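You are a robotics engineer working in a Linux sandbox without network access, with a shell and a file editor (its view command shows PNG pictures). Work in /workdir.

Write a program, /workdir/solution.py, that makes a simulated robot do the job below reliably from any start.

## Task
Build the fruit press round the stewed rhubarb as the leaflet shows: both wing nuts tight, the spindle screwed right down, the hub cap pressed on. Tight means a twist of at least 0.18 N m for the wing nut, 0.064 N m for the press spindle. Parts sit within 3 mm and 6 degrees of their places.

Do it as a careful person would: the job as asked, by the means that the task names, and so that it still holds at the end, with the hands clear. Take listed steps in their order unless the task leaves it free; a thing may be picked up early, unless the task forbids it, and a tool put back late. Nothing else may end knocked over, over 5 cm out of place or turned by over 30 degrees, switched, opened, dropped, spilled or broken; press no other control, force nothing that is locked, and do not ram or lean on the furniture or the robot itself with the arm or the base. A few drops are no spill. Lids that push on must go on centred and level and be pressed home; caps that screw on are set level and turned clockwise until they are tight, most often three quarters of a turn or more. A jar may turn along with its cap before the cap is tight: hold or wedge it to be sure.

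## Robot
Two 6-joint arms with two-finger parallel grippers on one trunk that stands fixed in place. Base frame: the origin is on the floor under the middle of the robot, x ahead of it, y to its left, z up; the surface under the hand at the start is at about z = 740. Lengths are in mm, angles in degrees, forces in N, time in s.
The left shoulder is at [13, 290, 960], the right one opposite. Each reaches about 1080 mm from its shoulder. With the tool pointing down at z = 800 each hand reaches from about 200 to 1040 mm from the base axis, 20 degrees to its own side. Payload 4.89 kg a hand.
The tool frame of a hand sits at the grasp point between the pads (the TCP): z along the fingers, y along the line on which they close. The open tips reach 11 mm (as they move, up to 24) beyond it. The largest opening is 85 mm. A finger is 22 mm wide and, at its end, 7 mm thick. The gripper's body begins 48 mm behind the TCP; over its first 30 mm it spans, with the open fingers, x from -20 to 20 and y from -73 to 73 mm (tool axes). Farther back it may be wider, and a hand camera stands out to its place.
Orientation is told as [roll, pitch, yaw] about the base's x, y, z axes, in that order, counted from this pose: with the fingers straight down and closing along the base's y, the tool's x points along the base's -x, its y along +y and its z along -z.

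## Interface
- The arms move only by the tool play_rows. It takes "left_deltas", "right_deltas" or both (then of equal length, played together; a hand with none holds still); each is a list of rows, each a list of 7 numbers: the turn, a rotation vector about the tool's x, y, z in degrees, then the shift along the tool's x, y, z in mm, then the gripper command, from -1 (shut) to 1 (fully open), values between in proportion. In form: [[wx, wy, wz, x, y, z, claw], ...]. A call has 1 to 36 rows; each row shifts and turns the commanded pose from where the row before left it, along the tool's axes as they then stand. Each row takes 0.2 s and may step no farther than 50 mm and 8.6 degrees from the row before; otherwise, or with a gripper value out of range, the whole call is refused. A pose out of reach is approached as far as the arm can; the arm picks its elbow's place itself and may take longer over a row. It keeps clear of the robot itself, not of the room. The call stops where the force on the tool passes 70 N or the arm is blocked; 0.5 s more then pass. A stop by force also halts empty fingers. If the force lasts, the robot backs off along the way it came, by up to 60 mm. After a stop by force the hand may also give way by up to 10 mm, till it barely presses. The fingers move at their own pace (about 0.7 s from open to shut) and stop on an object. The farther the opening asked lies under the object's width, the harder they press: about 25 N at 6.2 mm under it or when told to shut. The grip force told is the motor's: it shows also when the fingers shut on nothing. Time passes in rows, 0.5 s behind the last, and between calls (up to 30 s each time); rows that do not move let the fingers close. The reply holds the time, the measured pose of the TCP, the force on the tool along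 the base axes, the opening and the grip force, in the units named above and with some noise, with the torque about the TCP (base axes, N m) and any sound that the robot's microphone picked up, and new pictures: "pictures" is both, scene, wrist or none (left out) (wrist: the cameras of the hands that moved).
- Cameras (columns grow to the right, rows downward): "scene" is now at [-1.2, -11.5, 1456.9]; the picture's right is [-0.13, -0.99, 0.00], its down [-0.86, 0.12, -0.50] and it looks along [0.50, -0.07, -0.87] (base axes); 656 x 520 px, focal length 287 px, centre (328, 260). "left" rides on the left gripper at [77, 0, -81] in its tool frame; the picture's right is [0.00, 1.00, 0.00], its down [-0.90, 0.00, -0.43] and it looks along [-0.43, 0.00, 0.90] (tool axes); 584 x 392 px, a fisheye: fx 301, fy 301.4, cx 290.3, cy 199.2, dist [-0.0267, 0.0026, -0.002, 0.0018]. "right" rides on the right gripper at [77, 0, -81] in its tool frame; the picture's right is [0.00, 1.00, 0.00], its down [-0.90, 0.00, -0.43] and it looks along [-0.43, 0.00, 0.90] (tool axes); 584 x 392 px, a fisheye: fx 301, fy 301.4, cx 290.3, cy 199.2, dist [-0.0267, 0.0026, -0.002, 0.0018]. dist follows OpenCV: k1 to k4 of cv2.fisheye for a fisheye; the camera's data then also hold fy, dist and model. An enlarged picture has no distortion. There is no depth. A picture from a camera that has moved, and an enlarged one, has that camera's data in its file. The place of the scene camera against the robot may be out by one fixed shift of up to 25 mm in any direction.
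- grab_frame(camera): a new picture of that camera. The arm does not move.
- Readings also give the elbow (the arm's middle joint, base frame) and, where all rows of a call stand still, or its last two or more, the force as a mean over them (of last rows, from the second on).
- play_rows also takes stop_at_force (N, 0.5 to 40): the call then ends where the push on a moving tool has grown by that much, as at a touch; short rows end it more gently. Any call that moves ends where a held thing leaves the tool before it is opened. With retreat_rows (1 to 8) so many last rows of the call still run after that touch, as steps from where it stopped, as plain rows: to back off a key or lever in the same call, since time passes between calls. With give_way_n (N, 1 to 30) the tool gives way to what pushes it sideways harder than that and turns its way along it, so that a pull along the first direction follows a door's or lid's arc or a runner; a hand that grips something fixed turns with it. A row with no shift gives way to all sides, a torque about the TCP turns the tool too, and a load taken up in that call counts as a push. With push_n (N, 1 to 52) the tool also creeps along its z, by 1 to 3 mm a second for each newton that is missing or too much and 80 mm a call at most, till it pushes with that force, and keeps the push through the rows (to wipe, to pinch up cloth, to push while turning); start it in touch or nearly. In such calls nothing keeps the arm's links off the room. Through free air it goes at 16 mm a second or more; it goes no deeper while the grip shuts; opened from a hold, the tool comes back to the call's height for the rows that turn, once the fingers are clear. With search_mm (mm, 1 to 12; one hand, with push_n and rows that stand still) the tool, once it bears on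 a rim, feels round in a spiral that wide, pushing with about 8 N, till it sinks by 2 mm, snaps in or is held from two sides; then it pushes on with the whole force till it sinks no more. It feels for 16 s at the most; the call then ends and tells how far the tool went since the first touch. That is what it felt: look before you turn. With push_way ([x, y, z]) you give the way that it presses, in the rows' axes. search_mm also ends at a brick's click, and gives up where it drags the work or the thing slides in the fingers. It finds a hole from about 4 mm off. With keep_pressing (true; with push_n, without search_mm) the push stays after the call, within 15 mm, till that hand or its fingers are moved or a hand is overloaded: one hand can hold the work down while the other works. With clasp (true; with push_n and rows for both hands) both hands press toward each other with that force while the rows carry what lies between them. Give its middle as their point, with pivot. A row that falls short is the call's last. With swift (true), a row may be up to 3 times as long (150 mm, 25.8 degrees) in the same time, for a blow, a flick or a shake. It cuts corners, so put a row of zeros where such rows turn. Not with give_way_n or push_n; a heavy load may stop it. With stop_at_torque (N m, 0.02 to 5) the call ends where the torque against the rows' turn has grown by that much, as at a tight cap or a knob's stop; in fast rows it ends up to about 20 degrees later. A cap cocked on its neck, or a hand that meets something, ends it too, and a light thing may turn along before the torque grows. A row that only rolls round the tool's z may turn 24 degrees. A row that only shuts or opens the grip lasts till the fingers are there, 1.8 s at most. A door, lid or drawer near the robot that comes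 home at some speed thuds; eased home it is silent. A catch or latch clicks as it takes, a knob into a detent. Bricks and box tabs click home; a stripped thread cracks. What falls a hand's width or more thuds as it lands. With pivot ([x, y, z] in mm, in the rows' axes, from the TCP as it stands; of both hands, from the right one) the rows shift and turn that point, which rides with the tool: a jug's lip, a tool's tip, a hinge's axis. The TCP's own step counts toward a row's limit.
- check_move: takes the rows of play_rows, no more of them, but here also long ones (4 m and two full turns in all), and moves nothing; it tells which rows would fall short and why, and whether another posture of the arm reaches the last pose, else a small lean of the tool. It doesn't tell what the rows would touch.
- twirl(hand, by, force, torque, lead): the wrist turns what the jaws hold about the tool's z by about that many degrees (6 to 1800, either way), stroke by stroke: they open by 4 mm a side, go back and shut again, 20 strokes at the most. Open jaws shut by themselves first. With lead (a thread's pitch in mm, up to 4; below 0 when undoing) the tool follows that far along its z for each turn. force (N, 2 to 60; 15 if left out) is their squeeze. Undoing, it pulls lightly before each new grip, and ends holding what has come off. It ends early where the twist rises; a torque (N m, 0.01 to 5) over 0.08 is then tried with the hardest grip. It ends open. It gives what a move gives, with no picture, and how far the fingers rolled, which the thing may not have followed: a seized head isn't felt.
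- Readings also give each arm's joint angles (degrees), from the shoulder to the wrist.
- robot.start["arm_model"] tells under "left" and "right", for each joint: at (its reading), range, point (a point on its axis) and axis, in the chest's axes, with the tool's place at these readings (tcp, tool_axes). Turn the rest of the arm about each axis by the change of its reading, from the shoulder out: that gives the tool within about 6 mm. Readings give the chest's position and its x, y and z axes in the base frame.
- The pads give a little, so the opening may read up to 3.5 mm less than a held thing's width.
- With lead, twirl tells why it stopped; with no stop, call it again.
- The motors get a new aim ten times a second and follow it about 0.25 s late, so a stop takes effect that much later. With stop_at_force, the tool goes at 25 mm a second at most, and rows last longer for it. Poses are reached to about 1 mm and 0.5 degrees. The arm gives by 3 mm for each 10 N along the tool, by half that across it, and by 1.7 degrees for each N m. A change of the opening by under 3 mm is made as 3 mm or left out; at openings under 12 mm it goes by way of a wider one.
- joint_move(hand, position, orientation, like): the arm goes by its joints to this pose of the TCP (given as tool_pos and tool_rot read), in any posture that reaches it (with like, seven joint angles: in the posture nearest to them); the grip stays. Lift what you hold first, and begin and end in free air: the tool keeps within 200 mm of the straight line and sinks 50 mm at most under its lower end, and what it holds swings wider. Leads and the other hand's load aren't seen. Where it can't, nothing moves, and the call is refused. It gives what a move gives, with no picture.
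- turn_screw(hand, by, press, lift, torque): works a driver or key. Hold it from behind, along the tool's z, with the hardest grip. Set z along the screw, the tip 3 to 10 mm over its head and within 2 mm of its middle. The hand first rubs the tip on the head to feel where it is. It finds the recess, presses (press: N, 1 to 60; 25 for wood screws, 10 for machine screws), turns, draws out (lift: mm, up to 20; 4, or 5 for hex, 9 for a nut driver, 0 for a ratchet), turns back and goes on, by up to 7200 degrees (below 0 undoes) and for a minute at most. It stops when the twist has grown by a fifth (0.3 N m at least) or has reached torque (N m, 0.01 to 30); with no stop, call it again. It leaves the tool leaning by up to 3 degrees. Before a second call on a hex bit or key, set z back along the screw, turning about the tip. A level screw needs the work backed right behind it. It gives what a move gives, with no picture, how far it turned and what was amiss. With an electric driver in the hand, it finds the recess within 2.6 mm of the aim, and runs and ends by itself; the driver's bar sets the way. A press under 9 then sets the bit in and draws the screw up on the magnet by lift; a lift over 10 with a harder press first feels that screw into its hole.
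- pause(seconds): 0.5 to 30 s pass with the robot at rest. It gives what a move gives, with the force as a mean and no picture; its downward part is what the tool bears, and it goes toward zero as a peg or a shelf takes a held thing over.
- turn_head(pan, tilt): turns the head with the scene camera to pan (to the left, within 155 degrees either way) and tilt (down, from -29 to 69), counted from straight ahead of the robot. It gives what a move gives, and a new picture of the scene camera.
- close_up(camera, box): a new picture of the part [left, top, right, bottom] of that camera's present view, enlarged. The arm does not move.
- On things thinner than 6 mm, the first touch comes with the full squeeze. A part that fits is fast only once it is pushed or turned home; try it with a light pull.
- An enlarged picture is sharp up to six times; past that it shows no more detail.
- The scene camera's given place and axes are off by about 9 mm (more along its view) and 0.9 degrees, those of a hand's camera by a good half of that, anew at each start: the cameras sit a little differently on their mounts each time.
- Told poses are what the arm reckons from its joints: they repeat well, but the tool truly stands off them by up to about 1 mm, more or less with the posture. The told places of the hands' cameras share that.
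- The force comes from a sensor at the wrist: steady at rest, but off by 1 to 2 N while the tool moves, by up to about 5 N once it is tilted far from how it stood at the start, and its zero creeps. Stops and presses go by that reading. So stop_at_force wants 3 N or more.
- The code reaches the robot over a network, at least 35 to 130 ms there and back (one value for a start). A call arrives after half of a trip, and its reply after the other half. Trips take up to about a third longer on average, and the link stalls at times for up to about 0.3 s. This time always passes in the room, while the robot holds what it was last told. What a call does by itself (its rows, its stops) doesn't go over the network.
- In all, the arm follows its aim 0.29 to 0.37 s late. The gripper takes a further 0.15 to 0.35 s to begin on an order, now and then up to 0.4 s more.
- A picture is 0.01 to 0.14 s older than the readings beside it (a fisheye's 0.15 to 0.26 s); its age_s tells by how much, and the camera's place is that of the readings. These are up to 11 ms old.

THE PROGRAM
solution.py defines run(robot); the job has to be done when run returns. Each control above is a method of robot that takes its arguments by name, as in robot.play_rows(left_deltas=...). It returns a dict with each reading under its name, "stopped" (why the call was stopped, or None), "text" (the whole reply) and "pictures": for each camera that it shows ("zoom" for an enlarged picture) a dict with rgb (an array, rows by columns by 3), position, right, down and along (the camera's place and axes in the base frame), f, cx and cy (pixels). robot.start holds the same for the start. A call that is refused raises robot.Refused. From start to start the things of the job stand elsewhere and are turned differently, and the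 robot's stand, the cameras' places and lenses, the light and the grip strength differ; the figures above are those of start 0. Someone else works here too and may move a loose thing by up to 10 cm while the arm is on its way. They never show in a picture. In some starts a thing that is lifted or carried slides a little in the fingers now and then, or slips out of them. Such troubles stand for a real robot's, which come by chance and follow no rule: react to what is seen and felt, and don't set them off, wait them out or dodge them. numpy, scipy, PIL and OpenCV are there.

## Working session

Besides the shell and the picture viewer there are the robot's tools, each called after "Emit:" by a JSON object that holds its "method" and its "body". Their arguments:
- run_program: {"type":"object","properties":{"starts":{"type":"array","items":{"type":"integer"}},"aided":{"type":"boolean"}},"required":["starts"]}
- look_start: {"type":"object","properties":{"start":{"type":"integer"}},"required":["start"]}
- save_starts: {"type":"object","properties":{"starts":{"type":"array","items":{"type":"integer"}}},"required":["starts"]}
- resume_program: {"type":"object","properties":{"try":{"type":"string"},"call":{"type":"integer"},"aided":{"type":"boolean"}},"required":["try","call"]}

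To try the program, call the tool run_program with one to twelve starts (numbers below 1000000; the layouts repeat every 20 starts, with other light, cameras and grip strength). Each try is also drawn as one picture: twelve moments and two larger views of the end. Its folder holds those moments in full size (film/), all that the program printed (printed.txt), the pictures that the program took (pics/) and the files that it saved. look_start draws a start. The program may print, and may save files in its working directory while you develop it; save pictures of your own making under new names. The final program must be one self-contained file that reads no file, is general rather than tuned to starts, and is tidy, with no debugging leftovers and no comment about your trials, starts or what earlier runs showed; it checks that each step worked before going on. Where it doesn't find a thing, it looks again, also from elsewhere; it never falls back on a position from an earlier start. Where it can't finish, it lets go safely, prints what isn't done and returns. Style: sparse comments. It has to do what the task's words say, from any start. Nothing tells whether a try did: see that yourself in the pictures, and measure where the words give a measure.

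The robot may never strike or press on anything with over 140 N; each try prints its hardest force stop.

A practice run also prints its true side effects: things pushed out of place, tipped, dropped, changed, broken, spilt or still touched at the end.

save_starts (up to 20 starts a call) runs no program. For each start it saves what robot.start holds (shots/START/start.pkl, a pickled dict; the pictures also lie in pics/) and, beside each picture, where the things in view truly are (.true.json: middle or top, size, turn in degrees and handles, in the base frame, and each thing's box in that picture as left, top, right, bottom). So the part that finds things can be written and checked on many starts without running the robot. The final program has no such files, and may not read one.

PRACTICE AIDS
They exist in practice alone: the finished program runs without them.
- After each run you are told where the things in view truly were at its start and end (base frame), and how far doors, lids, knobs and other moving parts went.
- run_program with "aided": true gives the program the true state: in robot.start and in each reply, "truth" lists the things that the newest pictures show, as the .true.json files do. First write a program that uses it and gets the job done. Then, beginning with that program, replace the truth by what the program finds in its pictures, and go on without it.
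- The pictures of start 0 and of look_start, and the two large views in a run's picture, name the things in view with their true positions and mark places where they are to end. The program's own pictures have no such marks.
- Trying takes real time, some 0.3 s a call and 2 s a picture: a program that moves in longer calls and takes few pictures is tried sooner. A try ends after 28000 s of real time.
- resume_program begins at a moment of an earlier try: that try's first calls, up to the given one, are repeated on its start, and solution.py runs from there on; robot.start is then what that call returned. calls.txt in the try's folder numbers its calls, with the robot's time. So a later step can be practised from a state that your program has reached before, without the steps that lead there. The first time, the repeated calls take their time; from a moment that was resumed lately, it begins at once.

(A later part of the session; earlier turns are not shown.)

```bash
cd /workdir && sed -n 420,545p src/60_job.py; cat src/40_bench.py
```

```text
        if arm.play(rows_along(path, SHUT), push_n=5, stop_at_torque=0.15):
            reached = np.argmin([apart(arm.tool, T)[1] for T in path])
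            arm.play(rows_along([arm.tool, *path[reached::-1]], SHUT))
        top = arm.tool
        path = [top, shifted(top, 6 * UP), shifted(top, 1.2 * UP)]
        arm.play(rows_along(path[:2], SHUT, 3) + arm.still(2))
        arm.aim = arm.tool
        if arm.tool[2, 3] - top[2, 3] > 1.8 and arm.force[2] > -5:
            raise Trouble(f'the {step.kind.name} did not catch its thread')
        arm.play(rows_along(path[1:], SHUT) + arm.still(2))
        arm.aim = arm.tool

    def take_for_turning(self, thing, step):
        """Grips a part on its thread, with the wrist wound back."""
        arm, thread = self.arm, step.thread
        centre = arm.base @ step.place
        upright = flat(*centre[:2, 3], thing.T[2, 3], yaw_of(thing.T))
        T = np.array([Grasp(thread.pinch).at(way) for way in thing.kind.likenesses(upright, 10)])
        fine = np.all([within_reach(arm.hand, T @ spun(a)) for a in np.linspace(0, thread.stroke, 21)], 0)
        if not fine.any():
            fine = np.all([within_reach(arm.hand, T @ spun(a)) for a in (0, 45, 90)], 0)
        T = T[fine][0]
        if apart(arm.aim, T)[0] > 8 or tilt_of(arm.aim) < 178:
            if not arm.move(backed(T, 40), thread.sweep, [T]):
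                raise Trouble(f'there is no way to the {thing.kind.name}')
            arm.trim(backed(T, 25))
            if arm.touch(T, 4) > 2:
                raise Trouble(f'the fingers did not get round the {thing.kind.name}')
        else:
            q = solve_arm(arm.hand, np.array([arm.aim, T]))[0][:, 5]
            self.roll(SIDE[arm.hand] * (q[0] - q[1]), 24)
            arm.trim(T)
        zero = (arm.twist + 2 * arm.steady_twist(2)) / 3
        arm.width = thread.pinch.width
        arm.grip(SHUT)
        if abs(arm.gap - arm.width) > 4:
            raise Trouble(f'the fingers missed the {thing.kind.name}')
        return zero

    def roll(self, degrees, step, **options):
        """Rolls the tool clockwise; tells how far it went, and whether a stop ended it."""
        arm = self.arm
        start, before = arm.aim, solve_arm(arm.hand, arm.tool[None])[0][0, 5]
        n = int(np.ceil(abs(degrees) / step))
        stopped = arm.play([[0, 0, degrees / n, 0, 0, 0, claw(arm.opening)]] * n, **options)
        went = SIDE[arm.hand] * (before - solve_arm(arm.hand, arm.tool[None])[0][0, 5])
        arm.aim = start @ spun(went if stopped else degrees)
        if 'push_n' in options:
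            arm.aim[2, 3] = arm.tool[2, 3]
        return went, stopped

    def turn(self, thing, thread, degrees, step, **options):
        went, stopped = self.roll(degrees, step, **options)
        thing.T = shifted(thing.T @ spun(-went), -thread.pitch * went / 360 * UP)
        return stopped

    def turn_left(self):
        """How far the wrist can still roll clockwise."""
        arm = self.arm
        return JOINT_RANGE[5, 1] + SIDE[arm.hand] * solve_arm(arm.hand, arm.aim[None])[0][0, 5]

    def screw_down(self, thing, step):
        arm, thread = self.arm, step.thread
        seat = arm.base[2, 3] + thread.seat
        for _ in range(24):
            zero = self.take_for_turning(thing, step)
            degrees = min(thread.stroke, self.turn_left())
            free = np.clip((thing.T[2, 3] - seat - 1.5) / thread.pitch * 360, 0, degrees)
            felt = False
            for span, pace in (free, 24), (degrees - free, 6):
                if span > 3 and not felt:
                    felt = self.turn(thing, thread, span, pace, push_n=2, stop_at_torque=thread.snug)
            tight = felt and self.tighten(thing, thread, zero)
            arm.grip(thread.sweep)
            if tight:
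                arm.glide(backed(arm.aim, 40))
                return self.inspect(thing) and abs(thing.T[2, 3] - seat) < 3
        return False

    def tighten(self, thing, thread, zero):
        """Turns in small steps till the torque has held, at rest, in several of them."""
        arm, proof = self.arm, 0
        for _ in range(40):
            share = (min(arm.twist, arm.steady_twist(1)) - zero) / thread.torque
            proof += share if share > 1 else 0
            if proof >= 3 or self.turn_left() < 5:
                break
            self.turn(thing, thread, 3, 3)
        return proof >= 3

    def press_home(self, cap, step):
        arm = self.arm
        top = apply(cap.T, (0, 0, CAP.shape.corners[:, 2].max()))
        T = np.array([backed(pose(top, rot('z', a) @ DOWN), reach_of_tips(0)) for a in range(0, 360, 20)])
        T = T[np.argmin(np.where(within_reach(arm.hand, T), arm.travel(T), np.inf))]
        if not arm.move(backed(T, 25), 1, [T]):
            raise Trouble('there is no way to the hub cap')
        arm.grip(SHUT)
        arm.trim(backed(T, 6))
        arm.touch(backed(T, -4), 5)
        arm.play(arm.still(14), push_n=52)
        arm.aim = arm.tool
        arm.glide(backed(arm.aim, 50))
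        return self.inspect(cap) and step.miss(cap.T, arm.base)[1] < (2.5 if arm.snapped else 1)

    def leave(self):
        """Lets go of what is held, as gently as may be, and clears the hands."""
        arm = self.arm
        if arm.held:
            self.set_down()
        arm.park()


def run(robot):
    job = Job(robot)
    for stage in job.build, job.leave:
        try:
            stage()
        except (Trouble, robot.Refused) as trouble:
            print('Stopped:', trouble)
    if job.done < len(STEPS):
        print('Not fitted:', ', '.join(step.kind.name for step in STEPS[job.done:]))


# ---------------------------------------------------------------- the bench

LOOSE_SLACK = np.array([3, 3, 3, 4, 4, 4.0])


class Trouble(Exception):
    """Something went wrong that a new look may mend."""


def slab(x, y, z, T=np.eye(4)):
    return Thing(Kind('room', None, Shape([box(x, y, *z)])), T)


def clearance(points, radii, things):
    """For each set of spheres (n, m, 3), the gap to the nearest of the things, up to 50 mm."""
    gaps = np.full(points.shape[:2], 50.0)
    radii = np.broadcast_to(radii, gaps.shape)
    for thing in things:
        corners = apply(thing.T, thing.shape.corners)
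        outside = np.maximum(corners.min(0) - points, points - corners.max(0)).max(-1)
        near = outside - radii < gaps.min(1, keepdims=True)
        if near.any():
            gaps[near] = np.minimum(gaps[near], thing.distance(points[near]) - radii[near])
    return gaps.min(1)


def room_at(spots, reach, things):
    """The room that a part of that reach, and a hand over it, would have at each spot."""
    return np.minimum(clearance(spots[:, None] + 5 * UP, reach, things), clearance(spots[:, None] + 120 * UP, 75, things))


class Bench:
    """What is known of the table and of the things on it."""

    def __init__(self):
        self.floor = [slab((-300, 1500), (-1500, 1500), (0, TABLE_HEIGHT))]
        self.room = [slab((-300, 165), (-650, 650), (0, 785))]
        self.unseen = [slab((165, 1500), (-1500, 1500), (0, 990))]
        self.things, self.mistakes, self.misgrips = [], [], []
        self.base = self.mat = None

    @property
    def level(self):
        return self.mat.T[2, 3]

    def all_of(self, kind):
        return [thing for thing in self.things if thing.kind is kind]

    def others(self, *left_out):
        return [thing for thing in self.things if thing not in left_out]

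    def obstacles(self, *left_out):
        return self.others(*left_out) + self.room + self.unseen

    def round_about(self, thing):
        """The obstacles beside a thing; for one that lies on the bare table, the mat is one of them."""
        return self.obstacles(thing) + [self.mat] * int(thing.bottom < self.level - 4)

    def ground(self, xy):
        """The height of what a loose part would rest on there."""
        line = np.c_[np.tile(xy, (220, 1)), self.level + np.arange(-20, 200)]
        carriers = self.floor + [thing for thing in self.things if thing.fitted or thing.kind is REST]
        return line[np.min([thing.distance(line) for thing in carriers], 0) < 0.5, 2].max()

    def trust(self, kind, P):
        """Parts lie on the blue mat or near it; off it, bright steel and wood are easily mistaken."""
        local, half = apply(inv(self.mat.T), P)[:, :2], MAT.shape.corners.max(0)[:2]
        off, on_table = (np.abs(local) - half).max(1), local[:, 1] > -half[1] - TABLE_MARGIN
        beside = 0 if kind in (STAND, REST) else 0.4 if kind.colour == 'mirror' else 1
        return np.where(off < -3, 1, on_table * beside / (1 + ((off - kind.shape.reach).clip(0) / 90) ** 2))

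    def clashes(self, kind, T, former=None):
        """Whether the foot of such a part at T would lie inside something else."""
        P = apply(T, kind.shape.inside)
        foot = P[P[:, 2] < P[:, 2].min() + 8]
        return any(np.mean(other.distance(foot) < 1) > 0.2 for other in self.obstacles(former)
                   if {kind, other.kind} not in ({SPINDLE, STAND}, {WASHER, REST}))

    def credit(self, views, kind, T, former):
        """Low for a pose that floats, is sunk in or hardly in view, or where a near look has found nothing."""
        P = apply(T, kind.shape.cloud)
        sunk = -min(top.distance(P).min() for top in self.floor)
        afloat = min(other.distance(P).min() for other in self.floor + self.others(former))
        afloat -= REST.shape.corners[:, 2].max() if kind is WASHER else 0
        doubts = sum(k is kind and np.linalg.norm(p - T[:3, 3]) < 20 for k, p in self.mistakes)
        return min(1, 3 * exposure(views, kind.shape, T)) * 0.4 ** doubts / (1 + (max(sunk, afloat, 0) / 7) ** 2)

    def detect(self, views, kind, low, high, count=1, former=None):
        """Likely poses of a part between low and high, the best first: (score, pose)."""
        found, level = [], former.bottom if former else self.level
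        for rest in kind.rests:
            height = apply(kind.resting(rest, np.zeros(2), 0), kind.shape.cloud)[:, 2].max()
            spots = blobs(views, kind, rest, low, high, level + max(12, 0.7 * height), lambda P: self.trust(kind, P))
            laid = ((match, kind.resting(R, xy, self.ground(xy))) for match, R, xy in spots)
            likely = ((match, T) for match, T in laid
                      if exposure(views, kind.shape, T) > 0.1 and not self.clashes(kind, T, former))
            for match, T in itertools.islice(likely, count + (6 if kind is COLLAR else 3)):
                ends = [0] if abs(T[2, 2]) > 0.9 or kind.reversible else [0, 180]
                for start in [turned(T, a, apply(T, kind.shape.cloud.mean(0))) for a in ends]:
                    found += [(share * np.sqrt(match) * self.credit(views, kind, T, former), T)
                              for share, T in settle(views, kind, start, 12, 9)]
        return sorted(found, key=lambda f: -f[0])

    def identify(self, views, thing):
        """The pose of a thing in close views of where it is thought to be: (support, pose)."""
        kind, shape, xy = thing.kind, thing.shape, thing.middle[:2]

        def fitted(starts):
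            fits = [fit(views, shape, T, LOOSE_SLACK) for _, T in starts]
            return [(share * min(1, exposure(views, shape, T) / 0.4) - 0.05, T) for share, T in fits]

        found = [fit(views, shape, thing.T, LOOSE_SLACK)]
        if found[0][0] < 0.6 or len(kind.rests) > 1:
            span = 25 + shape.reach
            found += fitted(settle(views, kind, thing.T, 12, 9))
            found += fitted(self.detect(views, kind, xy - span, xy + span, 1, thing)[:4])
        if best_of(found)[0] < 0.78:
            xy = apply(best_of(found)[1], shape.middle)[:2]
            shifts = np.vstack([grid(15, 1.5) + rise * UP for rise in (-9, -4.5, 0, 4.5)])
            for rest in kind.rests if len(kind.rests) > 1 else ():
                poses = [kind.resting(R, xy, max(self.level, self.ground(xy))) for R in kind.turns(rest, 8)]
                found += fitted(search(views, shape, poses, shifts, 1)[:2])
        share, T = best_of(found)
        if kind is CAP:
            T = max(T, kind.flipped(T), key=lambda way: np.sum(borne_out(views, CAP_MOUTH, way) - 0.45))
        return share, kind.flipped(T) if kind.reversible and T[2, 2] < -0.5 else T

    def take_stock(self, views):
        """Finds all loose things anew, the large ones first."""
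        self.things, self.unseen = [thing for thing in self.things if thing.fitted], []
        T = search(among(views, self.obstacles()), MAT.shape, [self.mat.T], grid(45, 3), 2)[0][1]
        self.mat.T = fit(views, MAT.shape, T, np.array([10, 10, 0.05, 0.01, 0.01, 2]), (6, 4, 2, 1.3))[1]
        corners = apply(self.mat.T, MAT.shape.corners)[:, :2]
        low, high = corners.min(0) - (60, 130), corners.max(0) + (90, 100)
        for kind, count in KIT.items():
            missing = count - len(self.all_of(kind))
            for score, T in self.detect(among(views, self.obstacles()), kind, low, high, missing) if missing else []:
                thing, fellows = Thing(kind, T), self.all_of(kind)
                twice = any(np.linalg.norm(other.middle - thing.middle) < 14 for other in fellows)
                if score > 0.12 and len(fellows) < count and not twice and not self.clashes(kind, T):
                    self.things.append(thing)

    def seated(self, thing):
        """The thing's pose, set level and down on its ground where it nearly is so."""
        T, axis = thing.T, thing.T[:3, 2] * np.copysign(1, thing.T[2, 2])
        if 0 < angle_between(axis, UP) < min(6, 180 / thing.shape.reach):
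            T = turned(T, angle_between(axis, UP), thing.middle, np.cross(axis, UP))
        grounds = self.floor + (self.all_of(REST) if thing.kind is WASHER else [])
        P = apply(T, thing.shape.cloud)
        lowest = min(top.distance(P + 3 * UP).min() for top in grounds) - 3
        return shifted(T, -lowest * UP) if abs(lowest) < 2.5 else thing.T

    def bad_memories(self, T):
        """A cost for each of the tool's poses that is like one which has failed."""
        cost = np.zeros(len(T))
        for failed in self.misgrips:
            alike = np.abs(np.sum(T[:, :3, 1:3] * failed[:3, 1:3], 1)).min(1) > 0.985
            cost += 150 * (alike & (np.linalg.norm(T[:, :3, 3] - failed[:3, 3], axis=1) < 3))
        return cost

    def neighbours(self, thing, reach):
        """The loose things within reach of this one, the nearest first."""
        P = apply(thing.T, thing.shape.cloud)
        gaps = {other: other.distance(P).min() for other in self.others(thing) if not other.fitted}
        return sorted((other for other in gaps if gaps[other] < reach), key=gaps.get)

    def lying_on(self, thing):
        P = np.vstack([apply(thing.T, thing.shape.cloud) + rise * UP for rise in (3, 8, 15)])
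        return [other for other in self.neighbours(thing, 15)
                if other.middle[2] > thing.middle[2] and other.distance(P).min() < -1.5]

    def free_spots(self, thing, count=8):
        """Places on the mat with room for the thing and the hand, roomy and near ones first."""
        local, limit = grid(400, 20), MAT.shape.corners.max(0)[:2] - thing.shape.reach - 10
        spots = apply(self.mat.T, local[np.all(np.abs(local[:, :2]) < limit, 1)])
        room = room_at(spots, thing.shape.reach, self.obstacles(thing))
        handy = elbow_room(spots) > 350
        found = []
        for i in np.argsort(np.linalg.norm(spots - thing.middle, axis=1) - 12 * room):
            if handy[i] and room[i] > 12 and len(found) < count and all(np.linalg.norm(spots[i] - p) > 45 for p in found):
                found.append(spots[i])
        return found
```

```bash
cd /workdir && cat src/55_plan.py; cat src/20_parts.py
```

```text
# ---------------------------------------------------------------- the leaflet's steps, and grips for them

SPARE = 7.5
FORK = 12
FIRST_TURN = 295


class Thread:
    """seat: the part's height when right down; snug: the torque that tells so; torque: what it is tightened to."""

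    def __init__(self, pitch, seat, snug, torque, pinch, sweep, stroke):
        self.pitch, self.seat, self.snug, self.torque = pitch, seat, snug, torque
        self.pinch, self.sweep, self.stroke = pinch, sweep, stroke


class Step:
    """Where a part is let go, in the base's frame. entry: the height over that at which it meets its guide."""

    def __init__(self, kind, place, entry, push=12.0, thread=None):
        self.kind, self.place, self.entry, self.push, self.thread = kind, place, entry, push, thread

    def miss(self, T, base):
        """How far a part at T stands aside from its place, above it, and turned from it."""
        kind, local = self.kind, inv(base @ self.place) @ T
        off = apply(local, kind.shape.middle) - kind.shape.middle
        turn = abs(wrap(yaw_of(local), kind.period)) if kind.period and not self.thread else 0
        return np.hypot(off[0], off[1]), off[2], np.hypot(tilt_of(local), turn)


NUT_THREAD = Thread(1.25, 173, 0.13, 0.24, Pinch((0, 0, 8), Y, 16.5, [4]), 52, 180)
SPINDLE_THREAD = Thread(3.9, 139, 0.06, 0.08, SPINDLE.pinches[0], 42, 300)
ENDS = (-1, 1)
STEPS = [
    Step(PAN, flat(0, 0, PLATE_TOP), 10),
    Step(BASKET, flat(0, 0, PAN_FLOOR), 22),
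    *[Step(BOARD, flat(0, 0, RHUBARB, yaw), 32) for yaw in (0, 180)],
    *[Step(BLOCK, flat(end * BLOCK_OFFSET, 0, 104, 90), 2, 6) for end in ENDS],
    Step(PAD, flat(0, 0, 124), 2, 6),
    *[Step(COLLAR, flat(end * POST, 0, SHOULDER), STUD_TOP - SHOULDER) for end in ENDS],
    Step(BEAM, flat(0, 0, 150), STUD_TOP - 150, 15),
    *[Step(WASHER, flat(end * POST, 0, 170), STUD_TOP - 170) for end in ENDS],
    *[Step(NUT, flat(end * POST, 0, 180.5), 2, 6, NUT_THREAD) for end in ENDS],
    Step(SPINDLE, flat(0, 0, 155.5), 15, 6, SPINDLE_THREAD),
    Step(WHEEL, flat(0, 0, 205), 30),
    Step(CAP, flat(0, 0, 227), 8, 15),
]


class Grasp:
    def __init__(self, pinch, facing=0, lean=0, depth=None, aside=0):
        self.pinch, self.facing, self.lean, self.aside = pinch, facing, lean, aside
        self.depth = pinch.depths[0] if depth is None else depth
        self.cost = pinch.cost + lean ** 2 / 12 + 15 * (pinch.depths[0] - self.depth) + aside ** 2

    def at(self, T):
        """The tool's pose on a part at T. On a part that lies, the pads close level."""
        pinch = self.pinch
        across, down, depth = T[:3, :3] @ pinch.ways[self.facing], -T[:3, 2], self.depth
        if lies(T):
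            across, down, depth = unit(across * [1, 1, 0]), -UP, depth + abs(across[2]) * pinch.span / 2
        R = np.c_[np.cross(across, down), across, down] @ rot('y', self.lean)
        return pose(apply(T, pinch.middle), R) @ pose((self.aside, 0, depth - reach_of_tips(pinch.width)))


class Place:
    """Poses in which a part may be let go, and what speaks against each. slack: how far short it may stop."""

    def __init__(self, poses, entry, push, slack, step=None, cost=0):
        self.poses, self.entry, self.push, self.slack = np.array(poses), entry, push, slack
        self.step, self.cost = step, cost


def working_cost(arm, T, width, rise, things):
    """What speaks against gripping or letting go at each of the tool's poses; inf where it can't be done."""
    stages = [(T, width), (T, width + SPARE), (backed(T, 18), width + SPARE), (backed(T, 40), width + SPARE),
              (shifted(T, rise / 2 * UP), width), (shifted(T, rise * UP), width)]
    fine = np.all([within_reach(arm.hand, stage) for stage, _ in stages[1:]], 0)
    gaps = np.full(len(T), 50.0)
    for stage, opening in stages:
        gaps[fine] = np.minimum(gaps[fine], arm.gaps(stage[fine], opening, things))
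        fine[fine] = (gaps[fine] > 1.5) & (arm.gaps(stage[fine], opening, arm.bench.floor) > -0.6)
    tilt = np.degrees(np.arccos(np.clip(-T[:, 2, 2], -1, 1)))
    return np.where(fine, 5 * (10 - gaps).clip(0) + tilt ** 2 / 24 + 0.15 * arm.travel(T), np.inf)


def grasps(arm, thing):
    """The best grasp that the arm has room for at each pinch, facing and lean: (cost, grasp)."""
    bench, found = arm.bench, {}
    things = bench.round_about(thing)
    for pinch in thing.kind.pinches:
        slope = np.abs(pinch.ways @ (thing.T[2, :3] if lies(thing.T) else UP))
        facings = np.flatnonzero(slope < min(slope.min() + 0.01, 0.8))
        options = [Grasp(pinch, *x) for x in itertools.product(facings, pinch.leans, pinch.depths, pinch.asides)]
        T = np.array([grasp.at(thing.T) for grasp in options]).reshape(-1, 4, 4)
        cost = working_cost(arm, T, pinch.width, 30, things) + [grasp.cost for grasp in options]
        for back in 0, 15:
            fine = np.isfinite(cost)
            cost[fine] += np.where(arm.gaps(backed(T[fine], back), pinch.width + SPARE, [thing]) > 0.5, 0, np.inf)
        fine = np.isfinite(cost)
        cost[fine] += 30 * (2.2 - arm.gaps(T[fine], pinch.width, bench.floor)).clip(0)
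        cost += bench.bad_memories(T)
        for i in np.argsort(cost)[:np.isfinite(cost).sum()]:
            found.setdefault((pinch, options[i].facing, options[i].lean), (cost[i], options[i]))
    return found.values()


def own_places(arm, thing, step, hold):
    T = arm.base @ step.place
    if not step.thread:
        return [Place(step.kind.likenesses(T), step.entry, step.push, step.kind.drop + 1, step)]
    if hold[2, 2] > -0.99:
        return []
    poses = np.array([T @ spun(a) for a in range(0, 360, 10)])
    fine = np.all([within_reach(arm.hand, poses @ spun(-a) @ inv(hold)) for a in np.linspace(0, FIRST_TURN, 21)], 0)
    return [Place(poses[fine], step.entry, step.push, 7, step)] if fine.any() else []


def upright_places(arm, thing, step, hold):
    """Ways to stand a part up. One that rights itself may go down aslant, one on its head goes on its side."""
    if thing.kind is SPINDLE:
        return [Place(SPINDLE.likenesses(flat(*stand.T[:2, 3], stand.bottom)), 34, 5, 3.5)
                for stand in arm.bench.all_of(STAND)]
    down = inv(hold)[:3, 2]
    slants = (13, 26) if len(thing.kind.rests) > 1 and abs(down[2]) < 0.7 else ()
    slants += (90, 100) if len(thing.kind.rests) > 2 and down[2] > 0.35 else ()
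    return (free_place(arm.bench, thing, R) for R in [UPRIGHT] + [rot(np.cross(down, -UP), a) for a in slants])


def plain_places(arm, thing, step, hold):
    return [free_place(arm.bench, thing, thing.T[:3, :3])]


def free_place(bench, thing, R):
    laid = np.array([thing.kind.resting(rot('z', a) @ R, np.zeros(2), 0) for a in range(0, 360, 30)])
    poses = np.reshape([shifted(laid, spot) for spot in bench.free_spots(thing)], (-1, 4, 4))
    return Place(poses, 2, 4, np.inf, cost=np.arange(len(poses)) // len(laid) * 20)


RANKS = (own_places, upright_places, plain_places)


def leads_on(arm, thing, step, T):
    """Whether the part, if it lay at T, could be stood up or fitted from there."""
    real, thing.T = thing.T, T
    found = any(plans([arm], thing, step, RANKS[:2]))
    thing.T = real
    return found


def best_place(arm, thing, step, hold, width, ranks):
    """The first place of those ranks that the arm can serve, and the tool's best pose for it."""
    for rank in ranks:
        for place in (place for place in rank(arm, thing, step, hold) if len(place.poses)):
            T, things = place.poses @ inv(hold), arm.bench.obstacles(thing)
            cost = place.cost + working_cost(arm, shifted(T, thing.kind.drop * UP), width, place.entry + 15, things)
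            order = np.argsort(cost)[:min(np.isfinite(cost).sum(), 24)]
            if len(order):
                onward = (i for i in order if rank is plain_places and step and leads_on(arm, thing, step, place.poses[i]))
                return place, T[next(onward, order[0])]
    return None, None


def plans(arms, thing, step, ranks):
    """Grasps that lead on, as (arm, grasp): first those that serve a higher rank, and the first arm's."""
    options = [(cost + 150 * i, arm, grasp, inv(grasp.at(thing.T)) @ thing.T)
               for i, arm in enumerate(arms) for cost, grasp in grasps(arm, thing)]

    def with_slant(option):
        slant = 180 - tilt_of(option[3])
        return option[0] + (min(slant, 180 - slant) if thing.kind.reversible else slant) ** 2 / 24

    for rank in ranks:
        allowance = collections.Counter()
        for _, arm, grasp, hold in sorted(options, key=with_slant if rank is own_places else lambda option: option[0]):
            group = arm, abs(grasp.lean)
            if allowance[arm] < 4 and allowance[group] < 14 and (rank is plain_places or not grasp.pinch.rough):
                allowance[group] += 1
                if best_place(arm, thing, step, hold, grasp.pinch.width, [rank])[0]:
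                    allowance[arm] += 1
                    yield arm, grasp


def shove_cost(bench, thing, shift):
    """What speaks against sliding a part by that much; inf where it would meet something or leave its ground."""
    reach, end, things = thing.shape.reach, thing.middle + shift, bench.round_about(thing)
    track = apply(thing.T, thing.shape.cloud) + np.linspace(0, 1, 12)[:, None, None] * shift
    gaps = clearance(track, 0, things)
    beyond = np.abs(apply(inv(bench.mat.T), end)[:2]) - MAT.shape.corners.max(0)[:2]
    if gaps.min() < min(gaps[0] - 0.5, 3) or np.any(beyond > ((90, -15) if bench.mat in things else -reach)):
        return np.inf
    room = room_at(np.array([(*end[:2], thing.bottom)]), reach, things)[0]
    return 15 * max(0, 14 - room) + 4 * max(0, 320 - elbow_room(end)) + np.linalg.norm(shift)


def shoves(arm, thing):
    """Ways to slide a part to a handier place with the fingers' edges: the tool's first and last pose, best first."""
    options, P = [], apply(thing.T, thing.shape.cloud) - thing.middle
    for way in level_ways(range(0, 360, 20)):
        cost, length = min((shove_cost(arm.bench, thing, length * way), length) for length in (30, 55, 85))
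        choices = itertools.product((-1, 1), range(-36, 37, 12), (thing.bottom, arm.bench.level), (4, 18))
        for facing, lean, height, standoff in choices if np.isfinite(cost) else ():
            R = np.c_[facing * way, np.cross(way, UP) * facing, -UP] @ rot('y', lean)
            tips = (*thing.middle[:2], height + 2.2 + 11 * abs(R[2, 0]))
            T = shifted(backed(pose(tips, R), reach_of_tips(FORK)), -11 * way)
            start, end = shifted(T, ((P @ way).min() - standoff) * way), shifted(T, (length - 8) * way)
            options.append((cost + 6 * (height - thing.bottom) + standoff, start, end))
    if not options:
        return []
    cost, start, end = map(np.array, zip(*options))
    cost += arm.bench.bad_memories(start)
    for share in 0, 0.33, 0.67, 1:
        fine = np.isfinite(cost)
        things = arm.bench.round_about(thing) + [thing] * (share == 0)
        cost[fine] += working_cost(arm, (start + share * (end - start))[fine], FORK, 30, things) / 4
    return [(start[i], end[i]) for i in np.argsort(cost)[:min(np.isfinite(cost).sum(), 6)]]


# ---------------------------------------------------------------- the parts, as measured on the kit

TABLE_HEIGHT, MAT_THICKNESS, TABLE_MARGIN = 740.0, 9.0, 40.0
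PLATE_TOP, PAN_FLOOR, RHUBARB, SHOULDER, STUD_TOP = 24.0, 28.0, 73.0, 126.0, 181.5
POST, BLOCK_OFFSET = 100.0, 20.0
UPRIGHT, LYING, FLIPPED = np.eye(3), rot('x', 90), rot('x', 180)
ROUND = 0


def arc(radius, angles):
    return radius * np.c_[np.cos(np.radians(angles)), np.sin(np.radians(angles))]


def spun(degrees):
    return pose(R=rot('z', degrees))


def level_ways(headings):
    return np.c_[arc(1, headings), np.zeros(len(headings))]


ANY = level_ways(range(0, 180, 15))
LEANS = (0, 12, 24, 36, 48, 60)


class Pinch:
    """A place for the pads: its middle, the lines on which they may close, and how deep the tips go.

    The pads may lean and stand aside by the amounts given. On a part that lies askew they reach
    deeper, to both ends of the span. A rough pinch serves only to move the part to a better place.
    """

    def __init__(self, middle, ways, width, depths, cost=0, leans=LEANS, asides=(0, 4, 7), span=0, rough=False):
        self.middle, self.ways = np.array(middle, float), np.vstack([ways, np.negative(ways)])
        self.width, self.depths, self.cost, self.span, self.rough = width, depths, cost, span, rough
        self.leans, self.asides = ({*values, *np.negative(values)} for values in (leans, asides))


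class Kind:
    """A sort of part. period: its symmetry about z; rests: how it may be found lying; drop: how far it may fall."""

    def __init__(self, name, colour, shape, period=ROUND, pinches=(), rests=(UPRIGHT,), reversible=False, drop=2.5):
        self.name, self.colour, self.shape, self.period = name, colour, shape, period
        self.pinches, self.rests, self.reversible, self.drop = pinches, rests, reversible, drop
        self.sure = 0.64 if shape.reach < 28 else 0.52

    def resting(self, R, xy, ground):
        """The pose with this orientation, its middle over xy and its lowest point on the ground."""
        middle = R @ self.shape.middle
        return pose((*(xy - middle[:2]), ground - (self.shape.corners @ R[2]).min()), R)

    def turns(self, rest, step):
        """The orientations that look different while it lies that way."""
        span = self.period if abs(rest[2, 2]) > 0.9 else 180 if self.reversible else 360
        n = max(1, int(np.ceil(span / step)))
        return [rot('z', span * i / n) @ rest for i in range(n)]

    def flipped(self, T):
        return T @ turned(np.eye(4), 180, self.shape.middle, 'x')

    def likenesses(self, T, step=15):
        """The poses in which the part looks as it does at T."""
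        ways = [T, self.flipped(T)] if self.reversible else [T]
        return np.array([way @ spun(a) for way in ways for a in range(0, 360, self.period or step)])


def wall_pinches(radius, z, width, depth, step):
    return [Pinch(radius * way + z * UP, way, width, [depth], 0, (0, 12), [0]) for way in level_ways(range(0, 360, step))]


def bar_pinches(y, z, width, offset):
    plain = [Pinch((x, y, z), Y, width, (7, 5, 3, 1), abs(x), asides=[0]) for x in (0, -offset, offset)]
    return plain + [Pinch((0, y, z + 3), Y, width, [3], 30, LEANS[2:], [7])]


WING = [(7.5, 1.3), (15.4, 4.1), (20.8, 13.1), (20, 21.6), (14.6, 21.7), (7.5, 11.4)]

MAT = Kind('mat', 'blue', Shape([box((-410.4, 410.4), (-163.8, 163.8), -MAT_THICKNESS, 0)], spacing=6), 180)
LEAFLET = Kind('leaflet', 'grey', Shape([box((-219, 219), (0, 310), -2, 0, pose(R=rot('x', 53)))], spacing=6), 360)
EASEL = Kind('room round the leaflet', None, Shape(
    [Prism([(-16, 0), (260, 0), (200, 260), (178, 260)], -234, 234, pose(R=rot('z', 90) @ LYING))]))
BASE = Kind('base', 'red', Shape(
    [box((-120, 120), (-85, 85), 3, 19.5), box((-115, 115), (-80, 80), 0, PLATE_TOP, drawn=False)]
    + [box((75, 88), (-3, 3), PLATE_TOP, 32, spun(a), drawn=False) for a in range(45, 360, 90)]
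    + [tube for x in (-POST, POST) for tube in (
        Tube(12, PLATE_TOP, 28.7, xy=(x, 0), drawn=False), Tube(7.5, 19, 122, xy=(x, 0)),
        Tube(8, 120, 125.6, xy=(x, 0), drawn=False), Tube(3.8, 125, 179.3, xy=(x, 0)))],
    [(x, 0, z, r) for x in (-POST, POST) for z, r in ((28.7, 12), (125.6, 8))], 2.5), 180)
POSTS = Kind('posts', None, Shape([Tube(8, 0, STUD_TOP, xy=(x, 0)) for x in (-POST, POST)]))
STAND = Kind('spindle stand', 'wood', Shape([box((-20, 20), (-20, 20), 0, 32)], [(0, 0, 32, 7.7)]), 90)
REST = Kind('washer rest', 'wood', Shape([box((-22, 22), (-5, 5), 0, 8)], spacing=1), 180)
PAN = Kind('juice pan', 'grey', Shape(
    [Tube(74.3, 0, 24, 71), Tube(71, 0, 4, drawn=False)]
    + [box((56.5, 60), (-3.5, 3.5), 4, 10, spun(a)) for a in range(0, 360, 60)], spacing=2),
    60, wall_pinches(72.6, 16, 4, 8, 30))
BASKET = Kind('basket', 'warm', Shape(
    [box((48.5, 55.2), (-6.7, 6.7), 0, 75, spun(a)) for a in range(0, 360, 20)]
    + [Tube(48.5, 0, 45, drawn=False)], spacing=4), 20, wall_pinches(51.8, 62, 6.5, 11, 20))
BOARD = Kind('half-round board', 'wood', Shape(
    [Prism(arc(46, np.linspace(1.3, 178.7, 13)), 0, 12), box((-32.7, 32.7), (13, 27), 12, 31)], spacing=2),
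    360, bar_pinches(20, 23, 14, 12))
BLOCK = Kind('pressing block', 'brown', Shape([box((-40, 40), (-10, 10), 0, 20)]),
             180, bar_pinches(0, 11, 20, 15))
PAD = Kind('pressure pad', 'black', Shape([Tube(29, 0, 14, marks=[(8, 14)])]),
           ROUND, [Pinch((0, 0, 7), ANY, 58, (4.5, 3, 1.5))])
COLLAR = Kind('spacer collar', 'black', Shape([Tube(11, 0, 24, 5)], spacing=1),
              ROUND, [Pinch((0, 0, 12), ANY, 22, (7, 5, 3, 1.5)), Pinch((0, 0, 12), UP, 24, (7, 4, 1), rough=True)],
              (UPRIGHT, LYING), True)
BEAM = Kind('cross beam', 'red', Shape(
    [box((-118, 118), (-17, 17), 0, 20)],
    [(0, 0, 20, 13), (0, 0, 20, 7), (POST, 0, 20, 4.7), (-POST, 0, 20, 4.7)], 2),
    180, bar_pinches(0, 11, 34, 15))
WASHER = Kind('washer', 'mirror', Shape([Tube(12, 0, 3, 4.7)], spacing=1),
              ROUND, [Pinch((0, 0, 1.5), ANY, 24, (3, 1.3), leans=[0])], reversible=True, drop=4.5)
NUT = Kind('wing nut', 'gold', Shape(
    [Tube(8.25, 0, 12.2, 5)] + [Prism(WING, -1.6, 1.6, pose(R=rot('z', a) @ LYING)) for a in (0, 180)], spacing=1),
    180, [Pinch((0, 0, 17), X, 41.5, (8, 7, 6, 5, 4, 3, 2, 1.3), 0, [0], (0, 2, 4), 41.5),
          Pinch((0, 0, 9), UP, 19, (6, 5), 0, LEANS[:2], (0, 2), rough=True)], (UPRIGHT, LYING, rot('x', 123)))
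WING_FACES = Pinch((0, 0, 12), X, 24, [-1.6])
SPINDLE = Kind('spindle', 'mirror', Shape(
    [Tube(3.9, 0, 14.5), Tube(5.3, 14.5, 49.6), Tube(15.1, 49.6, 65.8), Tube(4.9, 65.8, 94.8)], spacing=1),
    ROUND, [Pinch((0, 0, 58), ANY, 30, (7, 5, 3), asides=(0, 4)),
            Pinch((0, 0, 35), ANY, 13, (6, 4), 20, (0, 24), (0, 4), rough=True),
            Pinch((0, 0, 80), ANY, 10, (6, 4), 40, (0, 24), (0, 4), rough=True)], (UPRIGHT, LYING))
WHEEL = Kind('hand wheel', 'black', Shape(
    [Tube(13, 0, 21.7, 5.3), Ring(37.8, 4.9, 4.7)]
    + [box((13, 33.2), (-2.75, 2.75), 2.3, 7.6, spun(a)) for a in range(0, 360, 60)]),
    60, [Pinch((0, 0, 16), ANY, 26, (5, 3.5), leans=LEANS[:3])])
CAP = Kind('hub cap', 'gold', Shape([Tube(11, 0, 13.4)], spacing=1),
           ROUND, [Pinch((0, 0, 7), ANY, 22, (4.5, 3, 1.5)), Pinch((0, 0, 6.7), UP, 13.4, (7, 4, 1), rough=True)],
           (UPRIGHT, LYING, FLIPPED))
CAP_MOUTH = Shape([Tube(11, 0, 13.4, drawn=False)], [(0, 0, 0, 5.1)], 1)
KIT = {PAN: 1, BASKET: 1, BEAM: 1, WHEEL: 1, PAD: 1, BOARD: 2, BLOCK: 2, STAND: 1, SPINDLE: 1,
       WASHER: 2, CAP: 1, NUT: 2, COLLAR: 2, REST: 2}


class Thing:
    def __init__(self, kind, T):
        self.kind, self.shape, self.T = kind, kind.shape, T
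        self.fitted = self.levelled = False
        self.misses = 0

    @property
    def middle(self):
        return apply(self.T, self.shape.middle)

    @property
    def top(self):
        return apply(self.T, self.shape.corners)[:, 2].max()

    @property
    def bottom(self):
        return apply(self.T, self.shape.corners)[:, 2].min()

    def distance(self, P):
        return self.shape.distance(apply(inv(self.T), P))


def reach_of_tips(opening):
    """How far the finger tips stand beyond the TCP: they swing forward as they shut."""
    return np.sqrt(57.5 ** 2 - (opening / 2 - 5.5) ** 2) - 33


def finger_outline(opening):
    """One finger as convex polygons in the tool's y and z, each with its half width."""
    y, z = opening / 2, reach_of_tips(opening)
    knuckle = (55 + opening / 12, -63 - opening / 3.5)
    return [([(y, z), (y, z - 38), (y + 7, z - 38), (y + 7, z)], 11),
            ([(y + 7, z - 12.5), (y + 7, z - 40), (y + 19, z - 40), (y + 15.5, z - 20), (y + 12.5, z - 12.5)], 8),
            ([(y + 7, z - 18), (y + 7, z - 50), (y + 32, z - 52), (y + 14, z - 34)], 13.5),
            ([(y + 2, z - 40), (6, -80), (knuckle[0] + 7, knuckle[1] - 8), (knuckle[0] + 7, knuckle[1] + 4),
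              (y + 32, z - 48)], 19.5)]


@functools.lru_cache(None)
def fingers(opening):
    side_view = np.array([[0.0, 0, 1], [1, 0, 0], [0, 1, 0]])
    solids = [Prism(polygon, -half, half, pose(R=rot('z', a) @ side_view))
              for a in (0, 180) for polygon, half in finger_outline(opening)]
    return Shape(solids + [box((-20, 20), (-30, 30), -80, -48), Tube(38, -150, -70)])
```

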